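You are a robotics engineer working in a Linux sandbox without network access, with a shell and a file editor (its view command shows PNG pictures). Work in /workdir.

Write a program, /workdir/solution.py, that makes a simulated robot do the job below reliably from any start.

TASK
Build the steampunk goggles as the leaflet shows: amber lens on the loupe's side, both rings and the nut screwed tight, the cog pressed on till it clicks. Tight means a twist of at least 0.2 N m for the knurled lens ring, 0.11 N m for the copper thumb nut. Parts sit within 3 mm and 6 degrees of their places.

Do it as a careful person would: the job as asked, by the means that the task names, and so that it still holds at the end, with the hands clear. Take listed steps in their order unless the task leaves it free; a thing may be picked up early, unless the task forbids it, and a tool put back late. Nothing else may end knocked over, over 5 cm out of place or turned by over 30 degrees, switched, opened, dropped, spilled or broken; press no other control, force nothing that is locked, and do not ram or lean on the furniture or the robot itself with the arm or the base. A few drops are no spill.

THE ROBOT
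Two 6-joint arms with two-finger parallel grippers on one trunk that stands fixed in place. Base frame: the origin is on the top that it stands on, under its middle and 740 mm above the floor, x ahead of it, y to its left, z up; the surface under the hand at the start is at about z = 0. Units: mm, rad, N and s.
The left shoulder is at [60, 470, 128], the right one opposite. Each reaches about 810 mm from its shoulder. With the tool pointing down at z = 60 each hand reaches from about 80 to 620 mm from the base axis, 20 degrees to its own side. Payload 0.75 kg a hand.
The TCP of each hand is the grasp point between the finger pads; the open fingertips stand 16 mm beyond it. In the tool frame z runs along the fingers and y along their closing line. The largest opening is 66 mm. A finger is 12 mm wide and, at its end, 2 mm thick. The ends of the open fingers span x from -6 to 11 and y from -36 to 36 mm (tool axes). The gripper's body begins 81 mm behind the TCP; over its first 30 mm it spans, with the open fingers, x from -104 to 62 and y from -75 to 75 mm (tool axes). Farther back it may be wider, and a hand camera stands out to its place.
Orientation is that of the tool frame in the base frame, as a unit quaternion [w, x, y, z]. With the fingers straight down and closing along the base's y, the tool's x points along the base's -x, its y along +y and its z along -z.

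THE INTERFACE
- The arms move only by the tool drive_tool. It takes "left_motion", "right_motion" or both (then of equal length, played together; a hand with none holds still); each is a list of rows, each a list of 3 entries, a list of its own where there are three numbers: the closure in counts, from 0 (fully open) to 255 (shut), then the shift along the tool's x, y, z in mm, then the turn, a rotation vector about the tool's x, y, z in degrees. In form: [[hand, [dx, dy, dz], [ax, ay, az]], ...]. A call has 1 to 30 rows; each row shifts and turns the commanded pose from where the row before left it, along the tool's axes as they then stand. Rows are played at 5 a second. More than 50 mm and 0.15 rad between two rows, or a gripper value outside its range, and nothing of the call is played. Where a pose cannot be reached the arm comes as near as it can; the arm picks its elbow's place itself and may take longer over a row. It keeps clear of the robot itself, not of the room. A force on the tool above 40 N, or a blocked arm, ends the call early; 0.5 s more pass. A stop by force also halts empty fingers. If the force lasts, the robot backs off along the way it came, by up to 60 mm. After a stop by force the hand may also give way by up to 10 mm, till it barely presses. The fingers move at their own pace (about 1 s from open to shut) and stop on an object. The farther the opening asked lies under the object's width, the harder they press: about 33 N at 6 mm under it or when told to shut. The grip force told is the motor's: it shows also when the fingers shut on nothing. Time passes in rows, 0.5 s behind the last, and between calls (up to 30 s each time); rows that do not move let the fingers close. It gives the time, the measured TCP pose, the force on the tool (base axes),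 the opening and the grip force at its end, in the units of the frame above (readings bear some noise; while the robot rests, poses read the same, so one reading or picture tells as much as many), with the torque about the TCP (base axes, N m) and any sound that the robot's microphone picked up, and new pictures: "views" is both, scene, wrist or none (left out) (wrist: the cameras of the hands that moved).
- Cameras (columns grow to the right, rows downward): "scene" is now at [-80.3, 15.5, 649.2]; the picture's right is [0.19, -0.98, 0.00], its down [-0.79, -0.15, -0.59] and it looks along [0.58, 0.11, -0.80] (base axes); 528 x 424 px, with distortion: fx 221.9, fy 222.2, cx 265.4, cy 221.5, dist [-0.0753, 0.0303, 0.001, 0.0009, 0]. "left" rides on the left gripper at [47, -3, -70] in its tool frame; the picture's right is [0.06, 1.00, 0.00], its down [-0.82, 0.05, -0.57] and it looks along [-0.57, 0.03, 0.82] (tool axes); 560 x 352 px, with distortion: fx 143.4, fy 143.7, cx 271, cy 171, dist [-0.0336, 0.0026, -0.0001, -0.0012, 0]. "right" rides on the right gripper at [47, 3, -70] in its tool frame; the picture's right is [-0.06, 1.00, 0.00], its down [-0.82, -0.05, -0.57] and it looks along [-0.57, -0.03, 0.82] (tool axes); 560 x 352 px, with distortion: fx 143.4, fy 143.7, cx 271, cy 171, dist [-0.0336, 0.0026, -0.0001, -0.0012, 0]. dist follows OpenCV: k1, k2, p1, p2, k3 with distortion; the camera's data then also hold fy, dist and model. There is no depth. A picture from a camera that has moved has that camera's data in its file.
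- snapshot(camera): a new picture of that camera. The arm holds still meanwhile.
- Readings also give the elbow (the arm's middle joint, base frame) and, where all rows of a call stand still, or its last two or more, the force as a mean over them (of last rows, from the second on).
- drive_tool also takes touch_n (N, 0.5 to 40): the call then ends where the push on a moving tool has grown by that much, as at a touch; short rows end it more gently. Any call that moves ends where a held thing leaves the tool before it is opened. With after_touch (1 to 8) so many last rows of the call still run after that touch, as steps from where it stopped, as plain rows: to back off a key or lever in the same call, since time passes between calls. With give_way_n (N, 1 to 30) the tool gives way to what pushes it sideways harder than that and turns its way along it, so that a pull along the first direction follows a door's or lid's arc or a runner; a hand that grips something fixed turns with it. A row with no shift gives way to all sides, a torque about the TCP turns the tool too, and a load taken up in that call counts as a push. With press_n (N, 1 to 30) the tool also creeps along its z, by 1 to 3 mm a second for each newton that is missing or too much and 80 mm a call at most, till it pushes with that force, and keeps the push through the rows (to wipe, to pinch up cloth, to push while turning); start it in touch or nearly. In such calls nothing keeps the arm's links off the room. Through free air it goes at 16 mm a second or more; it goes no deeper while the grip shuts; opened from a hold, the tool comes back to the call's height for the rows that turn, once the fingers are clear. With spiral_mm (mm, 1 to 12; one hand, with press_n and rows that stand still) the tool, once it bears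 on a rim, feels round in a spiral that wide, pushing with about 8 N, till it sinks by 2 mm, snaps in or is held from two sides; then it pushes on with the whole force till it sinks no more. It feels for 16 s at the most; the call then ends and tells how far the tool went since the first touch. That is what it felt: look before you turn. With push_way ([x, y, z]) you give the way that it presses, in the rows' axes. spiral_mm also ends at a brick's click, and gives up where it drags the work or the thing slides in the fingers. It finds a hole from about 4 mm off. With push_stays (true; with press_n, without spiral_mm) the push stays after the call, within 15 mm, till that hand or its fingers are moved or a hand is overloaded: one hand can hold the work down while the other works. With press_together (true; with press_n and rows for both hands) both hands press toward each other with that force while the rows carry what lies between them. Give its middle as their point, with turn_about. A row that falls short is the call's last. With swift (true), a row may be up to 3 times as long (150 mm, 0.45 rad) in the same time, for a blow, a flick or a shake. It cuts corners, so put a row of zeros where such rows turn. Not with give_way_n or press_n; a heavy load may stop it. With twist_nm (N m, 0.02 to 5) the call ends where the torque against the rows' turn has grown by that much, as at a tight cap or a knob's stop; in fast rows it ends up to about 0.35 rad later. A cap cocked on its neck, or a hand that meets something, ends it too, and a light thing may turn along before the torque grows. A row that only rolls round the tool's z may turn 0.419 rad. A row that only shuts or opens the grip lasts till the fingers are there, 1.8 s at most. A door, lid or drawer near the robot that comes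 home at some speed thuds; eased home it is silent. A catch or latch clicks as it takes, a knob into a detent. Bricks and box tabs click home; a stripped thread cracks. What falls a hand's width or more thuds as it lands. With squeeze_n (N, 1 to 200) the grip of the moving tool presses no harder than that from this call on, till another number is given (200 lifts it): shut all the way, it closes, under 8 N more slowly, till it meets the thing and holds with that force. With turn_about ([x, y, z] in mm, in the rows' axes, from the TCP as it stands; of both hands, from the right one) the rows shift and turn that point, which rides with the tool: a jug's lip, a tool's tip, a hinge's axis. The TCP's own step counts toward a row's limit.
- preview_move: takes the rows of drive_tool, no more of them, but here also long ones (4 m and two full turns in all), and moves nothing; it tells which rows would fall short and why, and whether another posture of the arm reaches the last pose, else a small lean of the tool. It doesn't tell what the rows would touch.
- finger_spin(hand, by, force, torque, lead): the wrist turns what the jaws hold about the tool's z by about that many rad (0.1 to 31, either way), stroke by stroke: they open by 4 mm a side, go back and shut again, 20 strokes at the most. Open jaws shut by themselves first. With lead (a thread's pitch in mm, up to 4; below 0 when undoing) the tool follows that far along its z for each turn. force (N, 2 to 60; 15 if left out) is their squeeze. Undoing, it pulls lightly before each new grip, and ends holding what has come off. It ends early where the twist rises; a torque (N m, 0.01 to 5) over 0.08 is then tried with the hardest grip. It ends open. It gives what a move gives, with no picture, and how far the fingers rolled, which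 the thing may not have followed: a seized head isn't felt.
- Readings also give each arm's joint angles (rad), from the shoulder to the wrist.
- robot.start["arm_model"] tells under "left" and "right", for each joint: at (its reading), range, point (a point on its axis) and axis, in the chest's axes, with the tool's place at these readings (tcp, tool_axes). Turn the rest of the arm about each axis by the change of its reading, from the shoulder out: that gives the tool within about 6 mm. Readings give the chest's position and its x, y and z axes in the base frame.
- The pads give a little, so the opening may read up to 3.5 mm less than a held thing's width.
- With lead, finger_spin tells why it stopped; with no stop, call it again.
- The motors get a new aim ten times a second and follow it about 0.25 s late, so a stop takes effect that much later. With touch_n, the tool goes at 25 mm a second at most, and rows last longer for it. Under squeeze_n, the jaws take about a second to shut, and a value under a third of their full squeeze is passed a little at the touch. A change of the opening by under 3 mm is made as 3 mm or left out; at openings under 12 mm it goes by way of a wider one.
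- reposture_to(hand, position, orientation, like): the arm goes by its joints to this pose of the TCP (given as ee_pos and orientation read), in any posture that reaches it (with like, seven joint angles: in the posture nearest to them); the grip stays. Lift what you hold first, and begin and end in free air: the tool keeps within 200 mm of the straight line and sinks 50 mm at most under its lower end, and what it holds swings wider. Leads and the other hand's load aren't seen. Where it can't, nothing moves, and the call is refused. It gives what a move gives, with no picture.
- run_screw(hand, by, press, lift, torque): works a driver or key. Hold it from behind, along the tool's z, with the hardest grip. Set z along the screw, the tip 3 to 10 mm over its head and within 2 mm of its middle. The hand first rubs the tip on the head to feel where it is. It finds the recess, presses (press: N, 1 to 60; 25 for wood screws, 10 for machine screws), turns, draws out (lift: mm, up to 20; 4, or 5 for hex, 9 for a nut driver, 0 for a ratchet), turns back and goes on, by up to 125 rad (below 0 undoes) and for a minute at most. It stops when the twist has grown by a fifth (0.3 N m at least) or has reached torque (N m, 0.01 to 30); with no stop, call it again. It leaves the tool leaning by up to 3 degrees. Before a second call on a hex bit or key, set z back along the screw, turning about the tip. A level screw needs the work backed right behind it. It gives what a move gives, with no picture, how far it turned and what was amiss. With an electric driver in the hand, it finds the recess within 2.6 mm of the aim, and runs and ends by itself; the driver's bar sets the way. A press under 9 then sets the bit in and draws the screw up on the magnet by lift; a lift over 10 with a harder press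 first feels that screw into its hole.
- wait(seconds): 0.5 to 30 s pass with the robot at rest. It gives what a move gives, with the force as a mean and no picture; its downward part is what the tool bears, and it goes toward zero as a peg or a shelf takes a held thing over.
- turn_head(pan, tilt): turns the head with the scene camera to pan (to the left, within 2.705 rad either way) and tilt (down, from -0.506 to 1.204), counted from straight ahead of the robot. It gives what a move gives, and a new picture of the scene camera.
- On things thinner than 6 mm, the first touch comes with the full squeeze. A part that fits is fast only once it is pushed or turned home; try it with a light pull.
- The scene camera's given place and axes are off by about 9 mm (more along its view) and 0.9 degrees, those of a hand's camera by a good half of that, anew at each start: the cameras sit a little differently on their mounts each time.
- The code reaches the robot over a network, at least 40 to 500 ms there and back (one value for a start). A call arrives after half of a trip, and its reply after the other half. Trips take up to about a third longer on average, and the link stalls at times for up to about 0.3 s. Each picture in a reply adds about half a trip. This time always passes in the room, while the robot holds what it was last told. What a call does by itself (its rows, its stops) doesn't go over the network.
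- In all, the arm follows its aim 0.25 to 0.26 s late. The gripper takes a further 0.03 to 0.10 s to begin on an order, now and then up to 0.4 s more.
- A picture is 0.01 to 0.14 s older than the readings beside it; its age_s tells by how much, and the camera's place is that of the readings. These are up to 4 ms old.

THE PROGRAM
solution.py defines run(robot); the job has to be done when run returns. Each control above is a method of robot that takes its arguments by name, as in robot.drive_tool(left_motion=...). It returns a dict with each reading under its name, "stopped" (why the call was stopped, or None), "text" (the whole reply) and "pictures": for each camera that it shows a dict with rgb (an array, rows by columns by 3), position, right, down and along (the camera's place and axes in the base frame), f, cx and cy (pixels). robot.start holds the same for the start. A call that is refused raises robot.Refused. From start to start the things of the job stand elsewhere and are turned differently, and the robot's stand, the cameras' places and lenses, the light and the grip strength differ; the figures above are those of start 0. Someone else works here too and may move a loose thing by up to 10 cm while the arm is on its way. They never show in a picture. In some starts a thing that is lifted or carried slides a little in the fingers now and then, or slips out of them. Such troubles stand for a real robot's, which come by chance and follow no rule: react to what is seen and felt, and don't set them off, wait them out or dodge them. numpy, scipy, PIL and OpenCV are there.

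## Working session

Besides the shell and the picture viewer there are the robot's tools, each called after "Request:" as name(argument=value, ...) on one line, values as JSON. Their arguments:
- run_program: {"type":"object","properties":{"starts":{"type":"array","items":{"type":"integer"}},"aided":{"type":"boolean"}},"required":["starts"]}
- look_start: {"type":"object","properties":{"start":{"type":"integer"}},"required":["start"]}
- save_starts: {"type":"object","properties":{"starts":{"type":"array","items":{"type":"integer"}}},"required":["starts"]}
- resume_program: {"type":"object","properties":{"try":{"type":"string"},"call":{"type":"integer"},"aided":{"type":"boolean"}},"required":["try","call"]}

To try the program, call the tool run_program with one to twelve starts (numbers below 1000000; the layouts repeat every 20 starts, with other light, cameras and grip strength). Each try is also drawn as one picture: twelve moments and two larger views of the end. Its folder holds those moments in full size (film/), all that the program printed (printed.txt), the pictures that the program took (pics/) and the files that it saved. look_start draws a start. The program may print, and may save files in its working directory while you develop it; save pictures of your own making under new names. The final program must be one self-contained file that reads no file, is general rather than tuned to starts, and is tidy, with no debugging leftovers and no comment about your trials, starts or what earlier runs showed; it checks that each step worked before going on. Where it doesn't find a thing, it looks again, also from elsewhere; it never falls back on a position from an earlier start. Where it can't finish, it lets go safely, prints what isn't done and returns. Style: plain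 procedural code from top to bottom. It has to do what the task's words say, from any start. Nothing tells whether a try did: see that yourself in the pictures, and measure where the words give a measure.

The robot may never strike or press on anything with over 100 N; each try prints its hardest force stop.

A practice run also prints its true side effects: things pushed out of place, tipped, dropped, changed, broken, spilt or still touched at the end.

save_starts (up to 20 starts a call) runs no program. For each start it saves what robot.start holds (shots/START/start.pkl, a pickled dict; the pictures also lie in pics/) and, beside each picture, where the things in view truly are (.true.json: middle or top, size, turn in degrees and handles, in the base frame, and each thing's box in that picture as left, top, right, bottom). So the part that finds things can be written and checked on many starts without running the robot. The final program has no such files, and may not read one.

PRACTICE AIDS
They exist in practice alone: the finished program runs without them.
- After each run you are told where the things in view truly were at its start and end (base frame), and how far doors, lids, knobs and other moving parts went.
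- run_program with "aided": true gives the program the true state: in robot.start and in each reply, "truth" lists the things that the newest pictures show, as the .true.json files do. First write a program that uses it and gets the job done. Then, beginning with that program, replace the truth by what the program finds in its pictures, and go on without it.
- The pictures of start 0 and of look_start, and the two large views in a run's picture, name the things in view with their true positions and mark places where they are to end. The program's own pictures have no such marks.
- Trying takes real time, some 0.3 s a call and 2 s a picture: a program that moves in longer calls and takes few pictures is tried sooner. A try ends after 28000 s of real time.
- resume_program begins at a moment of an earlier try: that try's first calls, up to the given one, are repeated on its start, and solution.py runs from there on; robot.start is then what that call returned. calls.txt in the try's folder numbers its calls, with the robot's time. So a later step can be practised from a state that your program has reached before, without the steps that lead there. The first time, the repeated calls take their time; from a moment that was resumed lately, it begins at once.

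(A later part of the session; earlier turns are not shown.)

View /workdir/v/a.png

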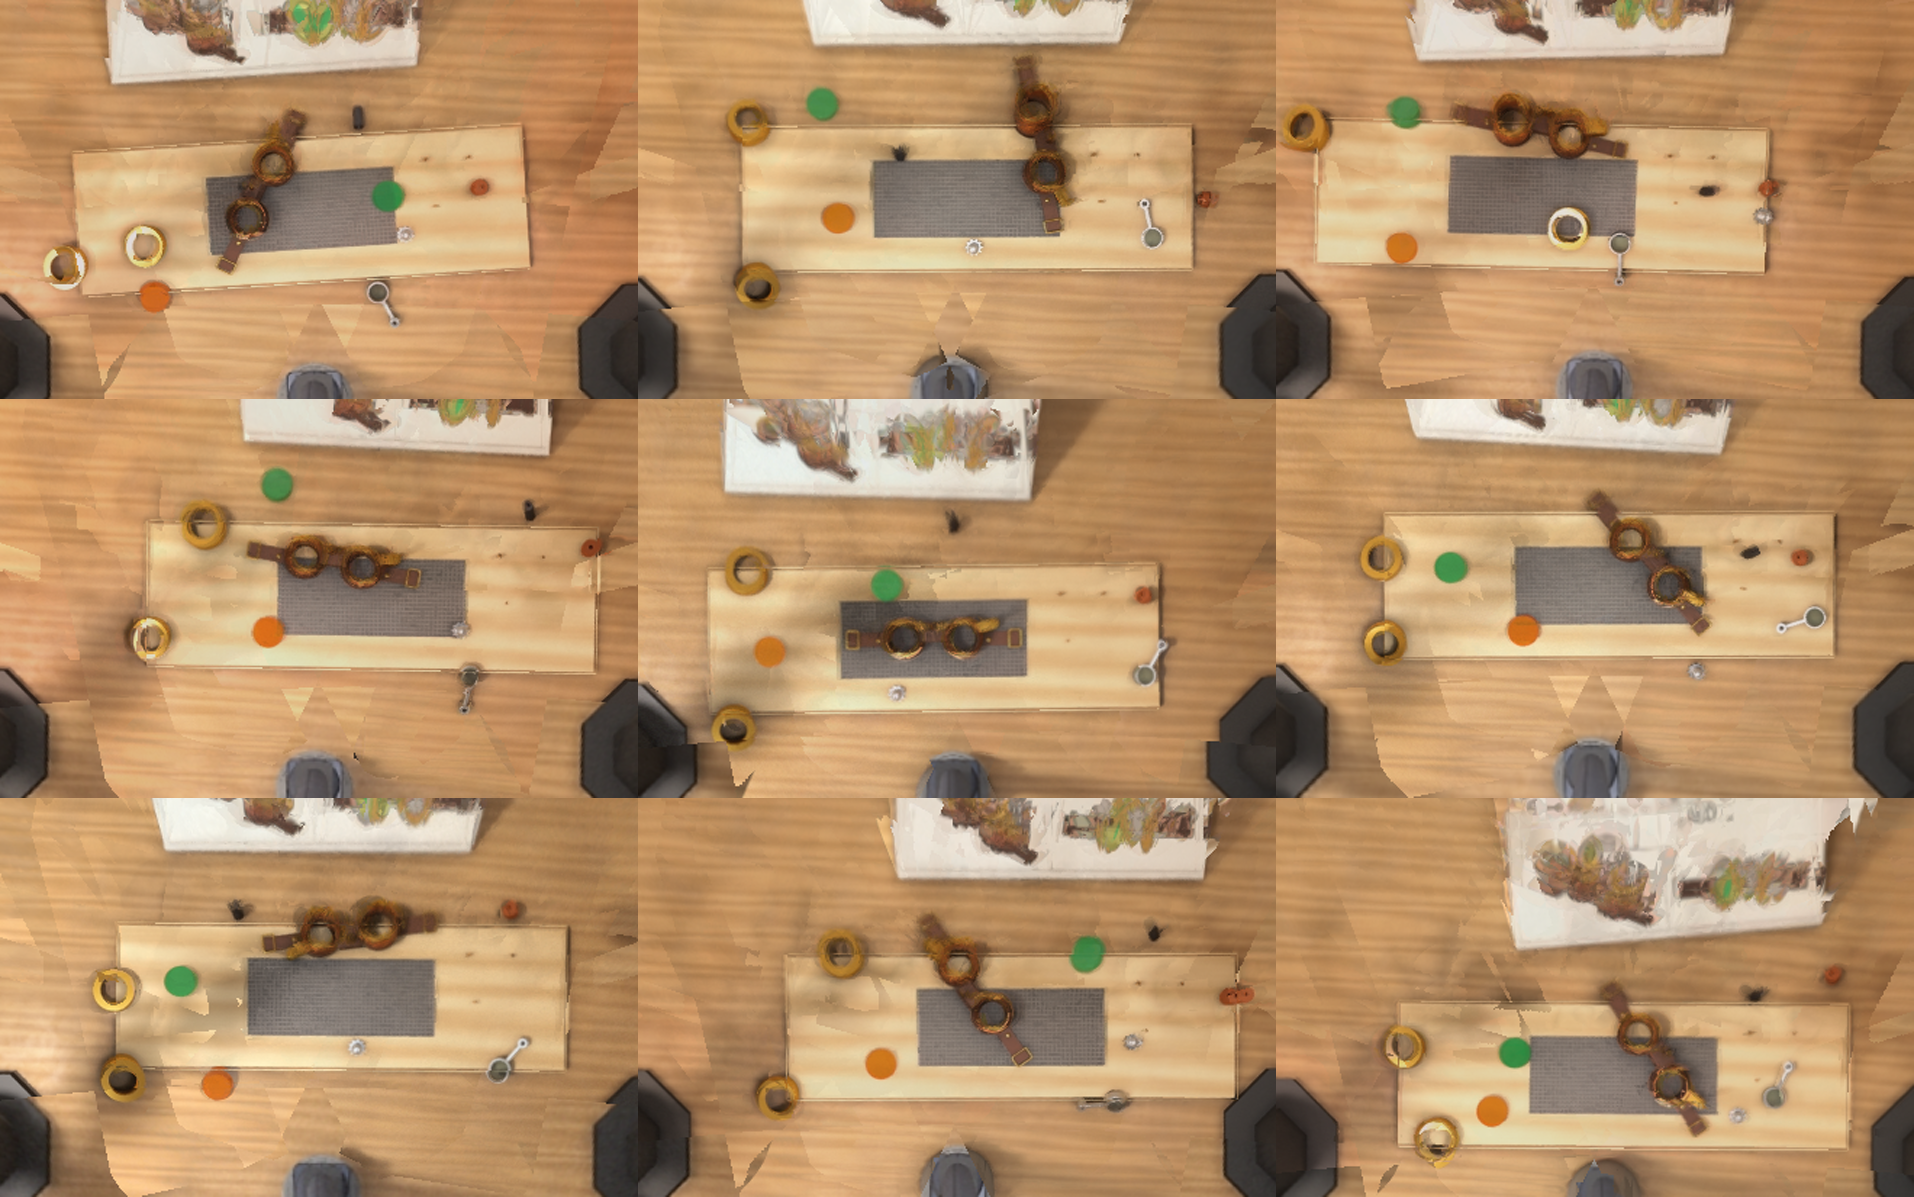

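```bash
cd /workdir; wc -l src/*.py dev/*.py; cat src/a_head.py src/b_arm.py
```

```text
    88 src/a_head.py
   225 src/b_arm.py
   199 src/c_edges.py
   145 src/d_calib.py
    99 src/e_shapes.py
   118 src/f_room.py
    49 src/g_find.py
   220 src/h_handle.py
    30 dev/base0.py
    40 dev/c1.py
    25 dev/c2.py
    31 dev/c3.py
    21 dev/c4.py
    28 dev/c5.py
    40 dev/c6.py
    45 dev/dbg.py
    36 dev/e1.py
    18 dev/e2.py
    49 dev/e3.py
    55 dev/e4.py
    77 dev/e5.py
    25 dev/e6.py
    22 dev/e7.py
    27 dev/e8.py
     3 dev/e9.py
    33 dev/f1.py
    35 dev/k1.py
    24 dev/k2.py
    12 dev/k3.py
    14 dev/k4.py
    10 dev/k5.py
    21 dev/kin.py
    63 dev/lib3.py
    37 dev/load.py
    25 dev/map.py
     9 dev/mont.py
    15 dev/p0.py
     9 dev/show.py
     9 dev/t1.py
    16 dev/t2.py
     4 dev/v1.py
    14 dev/v2.py
    18 dev/v3.py
    80 dev/vis0.py
    14 dev/x5.py
  2177 total
"""Builds the steampunk goggles: lenses, rings, spacer, loupe, thumb nut and cog, in the leaflet's order.

Lengths are in mm, angles in rad. A pose is a 4 x 4 matrix in the base frame. Each arm is first calibrated against
the board with its own camera; parts are located by fitting their outlines to the edges in the pictures.
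"""
from types import SimpleNamespace

import cv2
import numpy as np
from scipy.ndimage import gaussian_filter1d

HANDS = ("left", "right")
SIDE = {"left": 1.0, "right": -1.0}
UP = np.array([0.0, 0.0, 1.0])
inv, norm = np.linalg.inv, np.linalg.norm

S = SimpleNamespace()  # what is known of the robot and the table; filled by run()


class Trouble(Exception):
    """A step did not work."""


# ---------------------------------------------------------------- poses

def pose(rotation=np.eye(3), position=(0, 0, 0)):
    T = np.eye(4)
    T[:3, :3], T[:3, 3] = rotation, position
    return T


def shift(x=0.0, y=0.0, z=0.0):
    return pose(position=(x, y, z))


def turn(x=0.0, y=0.0, z=0.0):
    return pose(cv2.Rodrigues(np.array([x, y, z], float))[0])


def twist(v):
    """Pose of six numbers: a shift and a rotation vector."""
    return shift(*v[:3]) @ turn(*v[3:6])


def rotvec(T):
    R = T[:3, :3]
    axis = np.array([R[2, 1] - R[1, 2], R[0, 2] - R[2, 0], R[1, 0] - R[0, 1]]) / 2
    sine, cosine = norm(axis), (np.trace(R) - 1) / 2
    if sine < 1e-6:
        return axis if cosine > 0 else cv2.Rodrigues(R.copy())[0].ravel()
    return axis * np.arctan2(sine, cosine) / sine


def untwist(T):
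    return np.r_[T[:3, 3], rotvec(T)]


def apply(T, points):
    return np.asarray(points, float) @ T[:3, :3].T + T[:3, 3]


def heading(T):
    return np.arctan2(T[1, 0], T[0, 0])


def wrap(angle):
    return (angle + np.pi) % (2 * np.pi) - np.pi


def unit(v):
    return np.asarray(v, float) / max(norm(v), 1e-9)


def lean(T):
    """Angle of a pose's z axis from the vertical, up or down."""
    return np.arccos(min(abs(T[2, 2]), 1.0))


def hand_down(position, yaw=0.0):
    """Tool pose with the fingers straight down; at yaw 0 they close along y and the camera looks ahead."""
    return shift(*position) @ turn(z=yaw) @ pose(np.diag([-1.0, 1.0, -1.0]))


def derivative(function, x, step=1e-5):
    here = function(x)
    return here, np.array([(function(x + d) - here) / step for d in np.eye(len(x)) * step]).T


# ---------------------------------------------------------------- the arms

JOINT_LOW = np.array([-3.0, -1.7, 0.62, -3.0, -1.75, -2.95])
JOINT_HIGH = np.array([1.31, 1.2, 2.9, 3.0, 2.1, 2.95])
# Spread of what is calibrated: joint offsets, the camera's mount, the arm's foot on the table.
CALIBRATION_SPREAD = np.array([.02, .015, .015, .04, .04, .04, 5, 5, 12, .006, .006, .006, 12, 12, 4, .006, .006, .02])
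FINGERTIP = 16.0  # beyond the TCP
OPEN = 66.0
WRIST = np.array([False, False, False, True, True, False])
STICKING = np.array([0.002, 0.0012, 0.003, 0, 0, 0.005])  # smaller steps than these are not asked of the joints
STIFFNESS = np.array([43.0, 265.0, 227.0, 10.0, 37.0, 10.0])  # N m / rad


def forward(hand, q):
    """Pose of the TCP as the motors read it."""
    s = -SIDE[hand]
    c, n = np.cos(q * [s, 1, 1, s, 1, s]), np.sin(q * [s, 1, 1, s, 1, s])
    about = [np.array([[c[j], 0, n[j]], [0, 1, 0], [-n[j], 0, c[j]]] if j in (1, 2, 4) else
                      [[c[j], -n[j], 0], [n[j], c[j], 0], [0, 0, 1]]) for j in range(6)]
    upper = about[0] @ about[1]
    fore = upper @ about[2]
    end = fore @ about[3] @ about[4] @ about[5]
    return pose(end, np.array([60, 470 * SIDE[hand], 128]) + upper @ [59.55, 0, 300] + fore[:, 2] * 300
                + end[:, 2] * 199.75)


def backward(hand, T, roll=0.0):
    """Joint angles (elbow up, last joint nearest to roll) for a read pose; a pose too far gives a stretched arm."""
    s = -SIDE[hand]
    wrist = T[:3, 3] - 199.75 * T[:3, 2] - [60, 470 * SIDE[hand], 128]
    upper, bend = np.hypot(59.55, 300), np.arctan2(59.55, 300)
    elbow = np.arccos(np.clip((wrist @ wrist - upper ** 2 - 300 ** 2) / (600 * upper), -1, 1))
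    raised = np.arctan2(np.hypot(*wrist[:2]), wrist[2]) - np.arctan2(300 * np.sin(elbow), upper + 300 * np.cos(elbow))
    q = np.array([s * np.arctan2(wrist[1], wrist[0]), raised - bend, elbow + bend, 0, 0, 0])
    R = forward(hand, q)[:3, :3].T @ T[:3, :3]
    q[3:] = s * np.arctan2(R[1, 2], R[0, 2]), np.arccos(np.clip(R[2, 2], -1, 1)), s * np.arctan2(R[2, 1], -R[2, 0])
    q[5] = roll + wrap(q[5] - roll)
    return q


def true_pose(hand, q, calibration=None):
    c = S.arm[hand].calibration if calibration is None else calibration
    return twist(c[12:]) @ forward(hand, q + c[:6])


def mount(hand, calibration=None):
    """Pose of the hand's camera in the tool frame."""
    c = S.arm[hand].calibration if calibration is None else calibration
    return nominal_mount(hand) @ twist(c[6:12])


def nominal_mount(hand):
    return turn(z=-0.06 * SIDE[hand]) @ shift(47.2, 0, -70.05) @ turn(y=-0.6124) @ turn(z=np.pi / 2)


def joints_for(hand, T, roll=0.0):
    """The joint readings at which the tool truly is at T."""
    c = S.arm[hand].calibration
    return backward(hand, inv(twist(c[12:])) @ T, roll) - c[:6]


def reachable(hand, T):
    q = joints_for(hand, T)
    return bool(np.all(q > JOINT_LOW) and np.all(q < JOINT_HIGH) and q[4] > 0.25)


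def joints(hand):
    w, x, y, z = unit(S.reply[hand + "_orientation"])
    half = np.arctan2(norm([x, y, z]), w)
    T = twist(np.r_[S.reply[hand + "_ee_pos"], unit([x, y, z]) * 2 * half])
    return backward(hand, T, S.reply[hand + "_joint angles"][6])


def tool(hand):
    return true_pose(hand, joints(hand))


def opening(hand):
    return S.reply[hand + "_gripper_width"]


def roll_torque(hand):
    """Torque with which the hand turns clockwise about its own axis, the joint's friction included."""
    return -np.dot(S.reply[hand + "_ft_torque"], forward(hand, joints(hand))[:3, 2])


def call(name, **arguments):
    S.reply = getattr(S.robot, name)(**arguments)
    return S.reply


def rows_through(hand, path):
    """drive_tool rows that lead the commanded pose through a path of joint angles."""
    arm, rows = S.arm[hand], []
    for q in path:
        start, span = arm.aim, q - arm.aim
        here = forward(hand, start)
        length = sum(norm(forward(hand, start + span * (k + 1) / 4)[:3, 3] - forward(hand, start + span * k / 4)[:3, 3])
                     for k in range(4))
        angle = norm(rotvec(inv(here) @ forward(hand, start + span / 20))) * 20
        count = int(max(1, np.ceil(length / (20 if arm.holding else 38)), np.ceil(angle / (0.3 if norm(span[:5]) < 1e-9 else 0.125))))
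        for k in range(count):
            there = forward(hand, start + span * (k + 1) / count)
            step = untwist(inv(here) @ there)
            rows.append([arm.closure, step[:3].tolist(), np.degrees(step[3:]).tolist()])
            here = there
        arm.aim = q.copy()
    return rows


def drive(hand, path, **options):
    """Plays a path of joint angles. Returns why it ended early, or None."""
    rows = rows_through(hand, path)
    for first in range(0, len(rows), 30):
        reply = call("drive_tool", **{hand + "_motion": rows[first:first + 30]}, **options)
        early = reply["stopped"] or ("out of reach" if "out of reach" in reply["text"] else None)
        if early:
            S.arm[hand].aim, S.arm[hand].adrift = joints(hand), True
            return early
    return None


def line_to(hand, target):
    """Joint path along which the TCP goes straight from the commanded pose to the target's joint angles."""
    start = S.arm[hand].aim
    a, b = forward(hand, start)[:3, 3], forward(hand, target)[:3, 3]
    count = int(max(1, np.ceil(norm(b - a) / 34)))
    path = []
    for t in np.arange(1, count) / count:
        between = start + t * (target - start)
        path.append(backward(hand, pose(forward(hand, between)[:3, :3], a + t * (b - a)), between[5]))
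    return path + [target]


def move(hand, T):
    """Goes straight to about T."""
    arm, before = S.arm[hand], joints(hand)
    target = joints_for(hand, T)
    early = drive(hand, line_to(hand, target + friction_lead(arm, np.sign(target - before))))
    if early:
        raise Trouble(f"the {hand} hand was held up: {early}")


def anchor(hand):
    """Makes the commanded pose known exactly, by giving it once in absolute terms. For free air only."""
    arm = S.arm[hand]
    q = joints(hand) + friction_lead(arm, np.zeros(6))
    T = forward(hand, q)
    half = rotvec(T) / 2
    call("reposture_to", hand=hand, position=T[:3, 3].tolist(), like=np.insert(q, 2, 0).tolist(),
         orientation=[float(np.cos(norm(half)))] + (unit(half) * np.sin(norm(half))).tolist())
    arm.aim, arm.adrift = q, False


def friction_lead(arm, way):
    """How far the command has to lie beyond each joint to move it in the given direction, or to let it rest."""
    return np.where(way > 0, arm.lead[1], np.where(way < 0, arm.lead[0], arm.lead.mean(axis=0)))


def miss(hand, T):
    """Shift and turn, in the base frame, from the fingertips to where they would be with the tool at T."""
    here = tool(hand)
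    return apply(T, [0, 0, FINGERTIP]) - apply(here, [0, 0, FINGERTIP]), rotvec(T @ inv(here))


def steer(hand, T, push=0.0, free=True, **options):
    """One servo step toward T, pushing down with some newtons.

    The stiff joints are led on by their friction, which is learnt in free air; the wrist makes up for what they
    are too sticky to do. A small roll and back keeps the robot from passing over a tiny step.
    """
    arm, before = S.arm[hand], joints(hand)
    target = joints_for(hand, T, before[5])
    way = np.sign(target - before) * (abs(target - before) > STICKING)
    if push:
        way[1] = 1
    expected = np.where((way != 0) | WRIST, target, before)
    tip, J = derivative(lambda q: apply(true_pose(hand, q), [0, 0, FINGERTIP]), expected)
    expected[WRIST] += np.linalg.lstsq(J[:, WRIST], apply(T, [0, 0, FINGERTIP]) - tip, rcond=None)[0]
    load = np.array([0, push, max(push - 3, 0), push, push, 0]) * -J[2] / 1000
    command = expected + friction_lead(arm, way * ~WRIST) + load / STIFFNESS
    early = drive(hand, [command + [0, 0, 0, 0, 0, 0.03 * SIDE[hand]], command, command], **options)
    if free and not early:
        short = 0.4 * np.clip(expected - joints(hand), -0.008, 0.008)
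        arm.lead += np.array([(way < 0) | WRIST, (way > 0) | WRIST]) * short
        arm.lead[1] = np.clip(arm.lead[1], arm.lead[0], arm.lead[0] + 0.04)
    return early


def settle(hand, T, across=1.0, up=1.5, tries=10):
    """Brings the tool to T in free air. Tells whether it got within the tolerances."""
    if norm(miss(hand, T)[0]) > 12 or norm(miss(hand, T)[1]) > 0.1:
        move(hand, T)
    for _ in range(tries):
        gap, angle = miss(hand, T)
        if norm(gap[:2]) < across and abs(gap[2]) < up and norm(angle) < 0.025:
            return True
        early = steer(hand, T)
        if early:
            raise Trouble(f"the {hand} hand was held up: {early}")
    return False


def lower(hand, T, limit):
    """Goes straight down to T step by step, pushing with up to limit N where it is held up. Gives the height left."""
    push = 0.0
    left = depth = -miss(hand, T)[0][2]
    for _ in range(80):
        if left < 0.4 or push > limit:
            break
        step = np.clip(0.5 * min(depth - left - 2, left - 2), 1.5, 6) if push < 1.5 else 1.5
        if steer(hand, shift(z=max(left - step, 0)) @ T, push, free=False):
            break
        sunk = left + miss(hand, T)[0][2]
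        left -= sunk
        push = push + 1 + 0.3 * push if sunk < 0.35 else max(push - 0.7 * sunk, 0)
    return left


def grip(hand, width, **options):
    """Sets the opening while the arm stands still."""
    S.arm[hand].closure = int(np.clip(round(255 * (1 - width / OPEN)), 0, 255))
    drive(hand, [S.arm[hand].aim] * 2, **options)
```

```bash
cd /workdir; cat src/c_edges.py src/d_calib.py
```

```text
# ---------------------------------------------------------------- pictures and edges
# An edge sample is a row of nine numbers: a point, its tangent (the inside lies to the left), and the weights of
# red, green and blue by which the outside is brighter (zeros: any step in colour counts).

def project(view, points):
    """Pixels of points given in the camera's frame."""
    depth = np.maximum(points[..., 2], 1e-3)
    x, y = points[..., 0] / depth, points[..., 1] / depth
    k1, k2, p1, p2, k3 = view.distortion
    r = np.minimum(x * x + y * y, 9.0)
    radial = 1 + r * (k1 + r * (k2 + r * k3))
    return np.stack([view.fx * (x * radial + 2 * p1 * x * y + p2 * (r + 2 * x * x)) + view.cx,
                     view.fy * (y * radial + p1 * (r + 2 * y * y) + 2 * p2 * x * y) + view.cy], axis=-1)


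def sample(image, pixels, method=cv2.INTER_LINEAR):
    grid = np.clip(pixels, -50, 2000).astype(np.float32)
    found = cv2.remap(image, grid.reshape(len(grid), -1, 2), None, method)
    return found.reshape(pixels.shape[:-1] + image.shape[2:])


def slopes(rgb, blur):
    smooth = cv2.GaussianBlur(rgb, (0, 0), blur)
    return cv2.Scharr(smooth, -1, 1, 0) / 32, cv2.Scharr(smooth, -1, 0, 1) / 32


def make_view(picture, hand=None):
    u, _, vt = np.linalg.svd(np.column_stack([picture["right"], picture["down"], picture["along"]]))
    rgb = picture["rgb"].astype(np.float32)
    view = SimpleNamespace(rgb=rgb, fine=slopes(rgb, 0.6), coarse=slopes(rgb, 2.5), hand=hand,
                           fx=picture["f"], fy=picture.get("fy", picture["f"]), cx=picture["cx"], cy=picture["cy"],
                           distortion=picture.get("dist", np.zeros(5)), pose=pose(u @ vt, picture["position"]),
                           clear=np.pad(np.ones(np.array(rgb.shape[:2]) - 6, np.uint8), 3))
    if hand:
        view.q = backward(hand, view.pose @ inv(nominal_mount(hand)))
        view.opening = opening(hand)
        update_view(view)
    return view


def update_view(view):
    """Gives a hand's picture its calibrated pose and masks the fingers."""
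    view.tool = true_pose(view.hand, view.q)
    view.pose = view.tool @ mount(view.hand)
    view.open = np.pad(np.ones(np.array(view.rgb.shape[:2]) - 6, np.uint8), 3)
    view.clear = view.open.copy()
    for side in (1, -1):
        rim = (FINGER_RIM + [0, view.opening / 2, 0]) * [1, side, 1]
        pixels = project(view, apply(inv(mount(view.hand)), rim))
        edge = view.cx + 400 * side
        cover(view, np.vstack([[[edge, pixels[0, 1] - 10]], pixels, [[pixels[-1, 0], 400], [edge, 400]]]))
    view.clear[325:] = 0


def cover(view, polygon, margin=2):
    corners = [np.round(polygon).astype(np.int32)]
    cv2.fillPoly(view.clear, corners, 0)
    cv2.polylines(view.clear, corners, True, 0, 2 * margin + 1)


def snapshot(hand):
    reply = S.robot.snapshot(camera=hand)
    return make_view(reply["pictures"][hand], hand)


def straight(a, b, spacing=2.0, brighter=(0, 0, 0)):
    a, b = np.array(a, float), np.array(b, float)
    count = max(2, int(norm(b - a) / spacing))
    points = a + ((np.arange(count) + 0.5) / count)[:, None] * (b - a)
    return np.column_stack([points, np.tile(np.r_[unit(b - a), brighter], (count, 1))])


def circle(radius, z, x=0.0, y=0.0, brighter=(0, 0, 0)):
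    count = int(12 + 1.8 * radius)
    a = np.arange(count) * 2 * np.pi / count
    return np.column_stack([x + radius * np.cos(a), y + radius * np.sin(a), np.full(count, z),
                            -np.sin(a), np.cos(a), np.zeros(count), np.tile(brighter, (count, 1))])


def rectangle(half_x, half_y, z, spacing, brighter=(0, 0, 0)):
    corners = [(half_x, half_y, z), (-half_x, half_y, z), (-half_x, -half_y, z), (half_x, -half_y, z)]
    return np.vstack([straight(corners[k], corners[(k + 1) % 4], spacing, brighter) for k in range(4)])


def outline(shape, eye):
    """The edge samples of a shape that can be seen from an eye given in the shape's frame."""
    edges = [shape.edges]
    for x, y, radius, _, low, high in shape.tubes:
        toward = eye[:2] - [x, y]
        if high - low > 5 and norm(toward) > radius:
            for side in (1, -1):
                a = np.arctan2(toward[1], toward[0]) + side * np.arccos(radius / norm(toward))
                foot = [x + radius * np.cos(a), y + radius * np.sin(a)]
                edges.append(straight(foot + [low], foot + [high], 1.5)[::side] * [1, 1, 1, side, side, side, 1, 1, 1])
    edges = np.vstack(edges)
    return edges[~hidden(shape.tubes, edges[:, :3], eye)]


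def hidden(tubes, points, eye):
    """Which points lie behind one of the upright tubes (x, y, outer radius, inner radius, low, high)."""
    behind = np.zeros(len(points), bool)
    ray = eye - points
    rise = np.where(abs(ray[:, 2]) < 1e-6, 1e-6, ray[:, 2])
    for x, y, outer, inner, low, high in tubes:
        ends = np.sort([(low + 0.2 - points[:, 2]) / rise, (high - 0.2 - points[:, 2]) / rise], axis=0).clip(0, 1)
        start = points[:, :2] - [x, y]
        closest = np.clip(-(start * ray[:, :2]).sum(1) / (ray[:, :2] ** 2).sum(1), ends[0], ends[1])
        near, first, last = (norm(start + t[:, None] * ray[:, :2], axis=1) for t in (closest, ends[0], ends[1]))
        behind |= (ends[1] > ends[0]) & (near < outer - 0.25) & (np.maximum(first, last) > inner + 0.25)
    return behind


def in_picture(view, T, edges):
    """Pixels, outward normals and visibility of edge samples under one or many poses in the camera's frame."""
    turned = np.swapaxes(T[..., :3, :3], -1, -2)
    points = edges[:, :3] @ turned + T[..., None, :3, 3]
    pixels = project(view, points)
    tangent = project(view, points + 0.05 * edges[:, 3:6] @ turned) - pixels
    tangent /= norm(tangent, axis=-1, keepdims=True) + 1e-12
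    seen = (sample(view.clear, pixels, cv2.INTER_NEAREST) > 0) & (norm(points[..., :2], axis=-1) < 2.8 * points[..., 2])
    return pixels, tangent[..., ::-1] * [-1, 1], seen


def contrast(gradient, pixels, normals, brighter):
    """Steepness of the step in colour across the edges."""
    step = sample(gradient[0], pixels) * normals[..., :1] + sample(gradient[1], pixels) * normals[..., 1:]
    return np.where(brighter.any(axis=-1), (step * brighter).sum(-1).clip(0), norm(step, axis=-1))


def evidence(view, poses, edges, coarse, strong):
    """How well the picture bears out the edges under each of many poses in the camera's frame."""
    pixels, normals, seen = in_picture(view, poses, edges)
    steep = contrast(view.coarse if coarse else view.fine, pixels, normals, edges[:, 6:])
    return (seen * steep / (steep + strong * (0.35 if coarse else 1))).sum(-1) / (seen.sum(-1) + 0.15 * len(edges))


def match(view, T, edges, reach, strong):
    """Looks for the picture's edge along each sample's normal. Gives samples, pixels found, normals, weights."""
    pixels, normals, seen = in_picture(view, T, edges)
    edges, pixels, normals = edges[seen], pixels[seen], normals[seen]
    if not len(edges):
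        return edges, pixels, normals, np.zeros(0)
    offsets = np.arange(-reach - 1, reach + 1.1, 0.5)
    track = pixels[:, None] + offsets[:, None] * normals[:, None]
    steep = contrast(view.fine, track, normals[:, None], edges[:, None, 6:])
    steep = gaussian_filter1d(steep, 2.5 if reach > 5 else 0.8, axis=1)
    peak = np.pad((steep[:, 1:-1] > steep[:, :-2]) & (steep[:, 1:-1] >= steep[:, 2:]), ((0, 0), (1, 1)))
    merit = peak * sample(view.clear, track, cv2.INTER_NEAREST) * steep * np.exp(-(offsets / reach) ** 2)
    best, rows = merit.argmax(axis=1).clip(1, len(offsets) - 2), np.arange(len(edges))
    a, b, c = steep[rows, best - 1], steep[rows, best], steep[rows, best + 1]
    offset = offsets[best] + 0.5 * np.clip(0.5 * (a - c) / np.minimum(a - 2 * b + c, -1e-6), -1, 1)
    return edges, pixels + offset[:, None] * normals, normals, (merit.max(axis=1) > 0) * b * b / (b * b + strong ** 2)


def fit(views, shape, relative, covariance, start, reaches):
    """Refines x so that the shape, at the poses relative(x) in the views' camera frames, lies on their edges."""
    x, prior = np.array(start, float), inv(covariance)
    for reach in reaches:
        matches = [match(view, T, outline(shape, inv(T)[:3, 3]), reach, shape.strong)
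                   for view, T in zip(views, relative(x))]
        weight = np.concatenate([m[3] for m in matches])

        def distances(v):
            return np.concatenate([((project(view, apply(T, m[0][:, :3])) - m[1]) * m[2]).sum(1)
                                   for view, T, m in zip(views, relative(v), matches)])
        scale = max(0.15 * reach, 0.4)
        off, J = derivative(distances, x)
        for _ in range(4):
            w = weight / (1 + (off / scale) ** 2) / (2 * scale) ** 2
            information = J.T @ (w[:, None] * J)
            step = -np.linalg.solve(information + prior, J.T @ (w * off) + prior @ x)
            x, off = x + step, off + J @ step
    support = (weight / (1 + (off / 0.7) ** 4)).sum()
    return SimpleNamespace(x=x, information=information, support=support, quality=support / max(len(weight), 20),
                           surprise=x @ prior @ x)


def locate(views, shape, relative, covariance, guesses=200, refined=3):
    """Like fit, but from the best of many guesses that are drawn with the covariance."""
    draws = S.random.multivariate_normal(np.zeros(len(covariance)), covariance, guesses)
    draws[0] = 0
    poses = np.array([relative(x) for x in draws])
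    score, scatter = 0, 0
    for k, view in enumerate(views):
        edges = outline(shape, inv(poses[0, k])[:3, 3])
        pixels, _, seen = in_picture(view, poses[:20, k], edges)
        scatter = max(scatter, np.median(norm(pixels[1:] - pixels[0], axis=-1)[:, seen[0]]) if seen[0].any() else 0)
        score = score + evidence(view, poses[:, k], edges, scatter > shape.blurred_from, shape.strong)
    reaches = [r for r in (16, 10, 6, 4) if r < min(scatter, shape.widest_reach)] + [3, 2, 1.5, 1.5]
    starts = draws[np.argsort(-score)[:refined]]
    return max((fit(views, shape, relative, covariance, x, reaches) for x in starts),
               key=lambda found: found.quality - 0.002 * found.surprise)


def make_shape(edges, tubes=(), strong=15.0, blurred_from=6.0, widest_reach=5.0):
    return SimpleNamespace(edges=np.vstack(edges), tubes=list(tubes), strong=strong, blurred_from=blurred_from,
                           widest_reach=widest_reach)


# ---------------------------------------------------------------- calibration against the board

BOARD_HALF, BOARD_TOP = np.array([100.0, 310.0]), 9.0
MAT_HALF, MAT_TOP = np.array([55.0, 130.0]), 10.0
BOARD = make_shape([rectangle(*BOARD_HALF, BOARD_TOP, 6, (-0.4, -1.6, -1.2)),
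                    rectangle(*MAT_HALF, MAT_TOP, 3, (0.5, 0.4, 0.1))], strong=8, blurred_from=3, widest_reach=20)
# A finger's outline as its camera sees it, with y from the finger's inner face: from the back, over the tip, inward.
FINGER_RIM = np.array([[22, 26, -45], [15.3, 12.8, -15], [9, 0.1, 15], [-2.3, 0.2, 13], [-22.8, 5.9, -42], [-40, 8, -70]])


def finger_shape(width):
    edges = []
    for side in (1, -1):
        back, tip, pad, root = (FINGER_RIM[1:5] + [0, width / 2, 0]) * [1, side, 1]
        for a, b in ((back, tip), (pad, root)):
            edges.append(straight(*(a, b)[::side], 1.5, (0.4, 0.4, 0.2)))
    return make_shape(edges, strong=12, blurred_from=3, widest_reach=20)


def find_board(view):
    """Pose of the board from the scene camera, whose picture is thereby given a pose that agrees with it."""
    guesses = np.array([shift(x, y) @ turn(z=yaw) for x in range(110, 400, 10) for y in range(-180, 181, 10)
                        for yaw in np.radians(np.arange(-16, 17, 4))])
    score = np.concatenate([evidence(view, inv(view.pose) @ batch, BOARD.edges[::3], True, BOARD.strong)
                            for batch in np.array_split(guesses, 10)])
    spread = np.diag(np.array([15, 15, 20, 0.03, 0.03, 0.05]) ** 2)
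    best = None
    for guess in guesses[np.argsort(-score)[:4]]:
        found = fit([view], BOARD, lambda x: [inv(view.pose) @ guess @ twist(x)], spread, np.zeros(6), (8, 6, 4, 3, 2, 2))
        if best is None or found.quality > best[0]:
            best = found.quality, guess @ twist(found.x)
    if best[0] < 0.35:
        return None
    eye, seen = view.pose[:3, 3], best[1]
    board = shift(*(eye + (seen[:3, 3] - eye) * eye[2] / (eye[2] - seen[2, 3]))) @ turn(z=heading(seen))
    view.pose = board @ inv(seen) @ view.pose
    return board


def predicted(hand, sighting, calibration):
    """The camera's pose under a calibration: in the base frame for a sighting of the board, else in the tool's."""
    if sighting.q is None:
        return mount(hand, calibration)
    return true_pose(hand, sighting.q, calibration) @ mount(hand, calibration)


def recalibrate(hand):
    arm = S.arm[hand]

    def misfit(z):
        return np.concatenate([s.scale @ untwist(inv(s.pose) @ predicted(hand, s, z * CALIBRATION_SPREAD))
                               for s in arm.sightings])
    z = arm.calibration / CALIBRATION_SPREAD
    off, J = derivative(misfit, z, 1e-4)
    for tolerance in (30, 10, 3, 3):
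        w = np.repeat(1 / (1 + (off.reshape(-1, 6) ** 2).mean(1) / tolerance ** 2), 6)
        information = J.T @ (w[:, None] * J) + np.eye(len(z))
        z = z - np.linalg.solve(information, J.T @ (w * off) + z)
        off = misfit(z)
    arm.calibration = z * CALIBRATION_SPREAD
    arm.doubt = inv(information) * np.outer(CALIBRATION_SPREAD, CALIBRATION_SPREAD)
    arm.agreeing = sum(s.q is not None and e < 2.5 for s, e in zip(arm.sightings, np.sqrt((off.reshape(-1, 6) ** 2).mean(1))))


def sight(view, fingers=False):
    """Measures where a hand's camera is, on the board or on the fingers, and improves the arm's calibration."""
    hand, arm = view.hand, S.arm[view.hand]
    sighting = SimpleNamespace(q=None if fingers else view.q)
    expected = predicted(hand, sighting, arm.calibration)
    _, J = derivative(lambda c: untwist(inv(expected) @ predicted(hand, sighting, c)), arm.calibration)
    floor = np.diag(np.array([0.3, 0.3, 0.3, 0.0015, 0.0015, 0.0015]) ** 2)
    if fingers:
        view.clear = view.open
    shape, place = (finger_shape(view.opening), np.eye(4)) if fingers else (BOARD, S.board)
    found = locate([view], shape, lambda x: [inv(expected @ twist(x)) @ place], 2 * J @ arm.doubt @ J.T + 9 * floor)
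    good = found.quality > 0.5 and found.support > 50
    if good:
        sighting.pose = expected @ twist(found.x)
        noise = inv(found.information + 1e-6 * np.eye(6)) + floor
        sighting.scale = np.linalg.cholesky(inv(noise)).T
        arm.sightings.append(sighting)
        recalibrate(hand)
    update_view(view)
    return good


def new_arm(hand):
    return SimpleNamespace(aim=joints(hand), closure=0, calibration=np.zeros(18), doubt=np.diag(CALIBRATION_SPREAD ** 2),
                           sightings=[], agreeing=0, holding=None, gripped=None, held=None, pressing=False, adrift=True,
                           lead=np.array([[-.005, -.030, -.015, 0, 0, -.005], [.006, -.005, -.003, 0, 0, .005]]))


def park(hand):
    """Takes a hand up and to its own side, out of the way of the other and of the scene camera."""
    here = tool(hand)
    if here[2, 3] < 110:
        move(hand, shift(z=120 - here[2, 3]) @ here)
    move(hand, hand_down([270, 450 * SIDE[hand], 220]))
    if S.arm[hand].adrift:
        anchor(hand)


def scene_view(pan=0.0):
    return make_view(call("turn_head", pan=pan, tilt=1.1)["pictures"]["scene"])


def survey(hand):
    """Pictures of the hand's half of the table from varied postures; they also calibrate the arm."""
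    side, views = SIDE[hand], []
    #        ahead, outward, height, yaw toward the middle, pitch forward, roll outward (degrees)
    stations = ((40, 110, 150, 0, 0, 0), (70, 130, 150, 0, 25, 0), (70, 300, 150, 25, 25, 0), (0, 300, 150, 0, -10, 0),
                (20, 270, 150, 80, 0, -10), (30, 130, 140, 80, 10, 12), (20, 60, 135, 0, -14, -10),
                (40, 70, 130, -60, 0, -12), (40, 20, 120, 20, 8, -8))
    for ahead, outward, height, yaw, pitch, roll in stations:
        position = [max(S.board[0, 3], 190) + ahead, side * outward, height]
        tilt = turn(y=-np.radians(pitch)) @ turn(x=side * np.radians(roll))
        T = shift(*position) @ tilt @ hand_down([0, 0, 0], -side * np.radians(yaw))
        if not reachable(hand, T):
            continue
        move(hand, T)
        views.append(snapshot(hand))
        if len(views) <= 4:
            sight(views[-1], fingers=True)
        sight(views[-1])
    for view in views:
        if not any(s.q is view.q for s in S.arm[hand].sightings):
            sight(view)
    for view in views:
        update_view(view)
    return views


def begin(robot):
    S.robot, S.reply, S.random = robot, robot.start, np.random.default_rng(0)
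    S.arm = {hand: new_arm(hand) for hand in HANDS}
    for hand in HANDS:
        park(hand)
    S.scene = scene_view()
    S.board = find_board(S.scene)
    S.views = []
    for hand in HANDS:
        S.views += survey(hand)
        park(hand)
```

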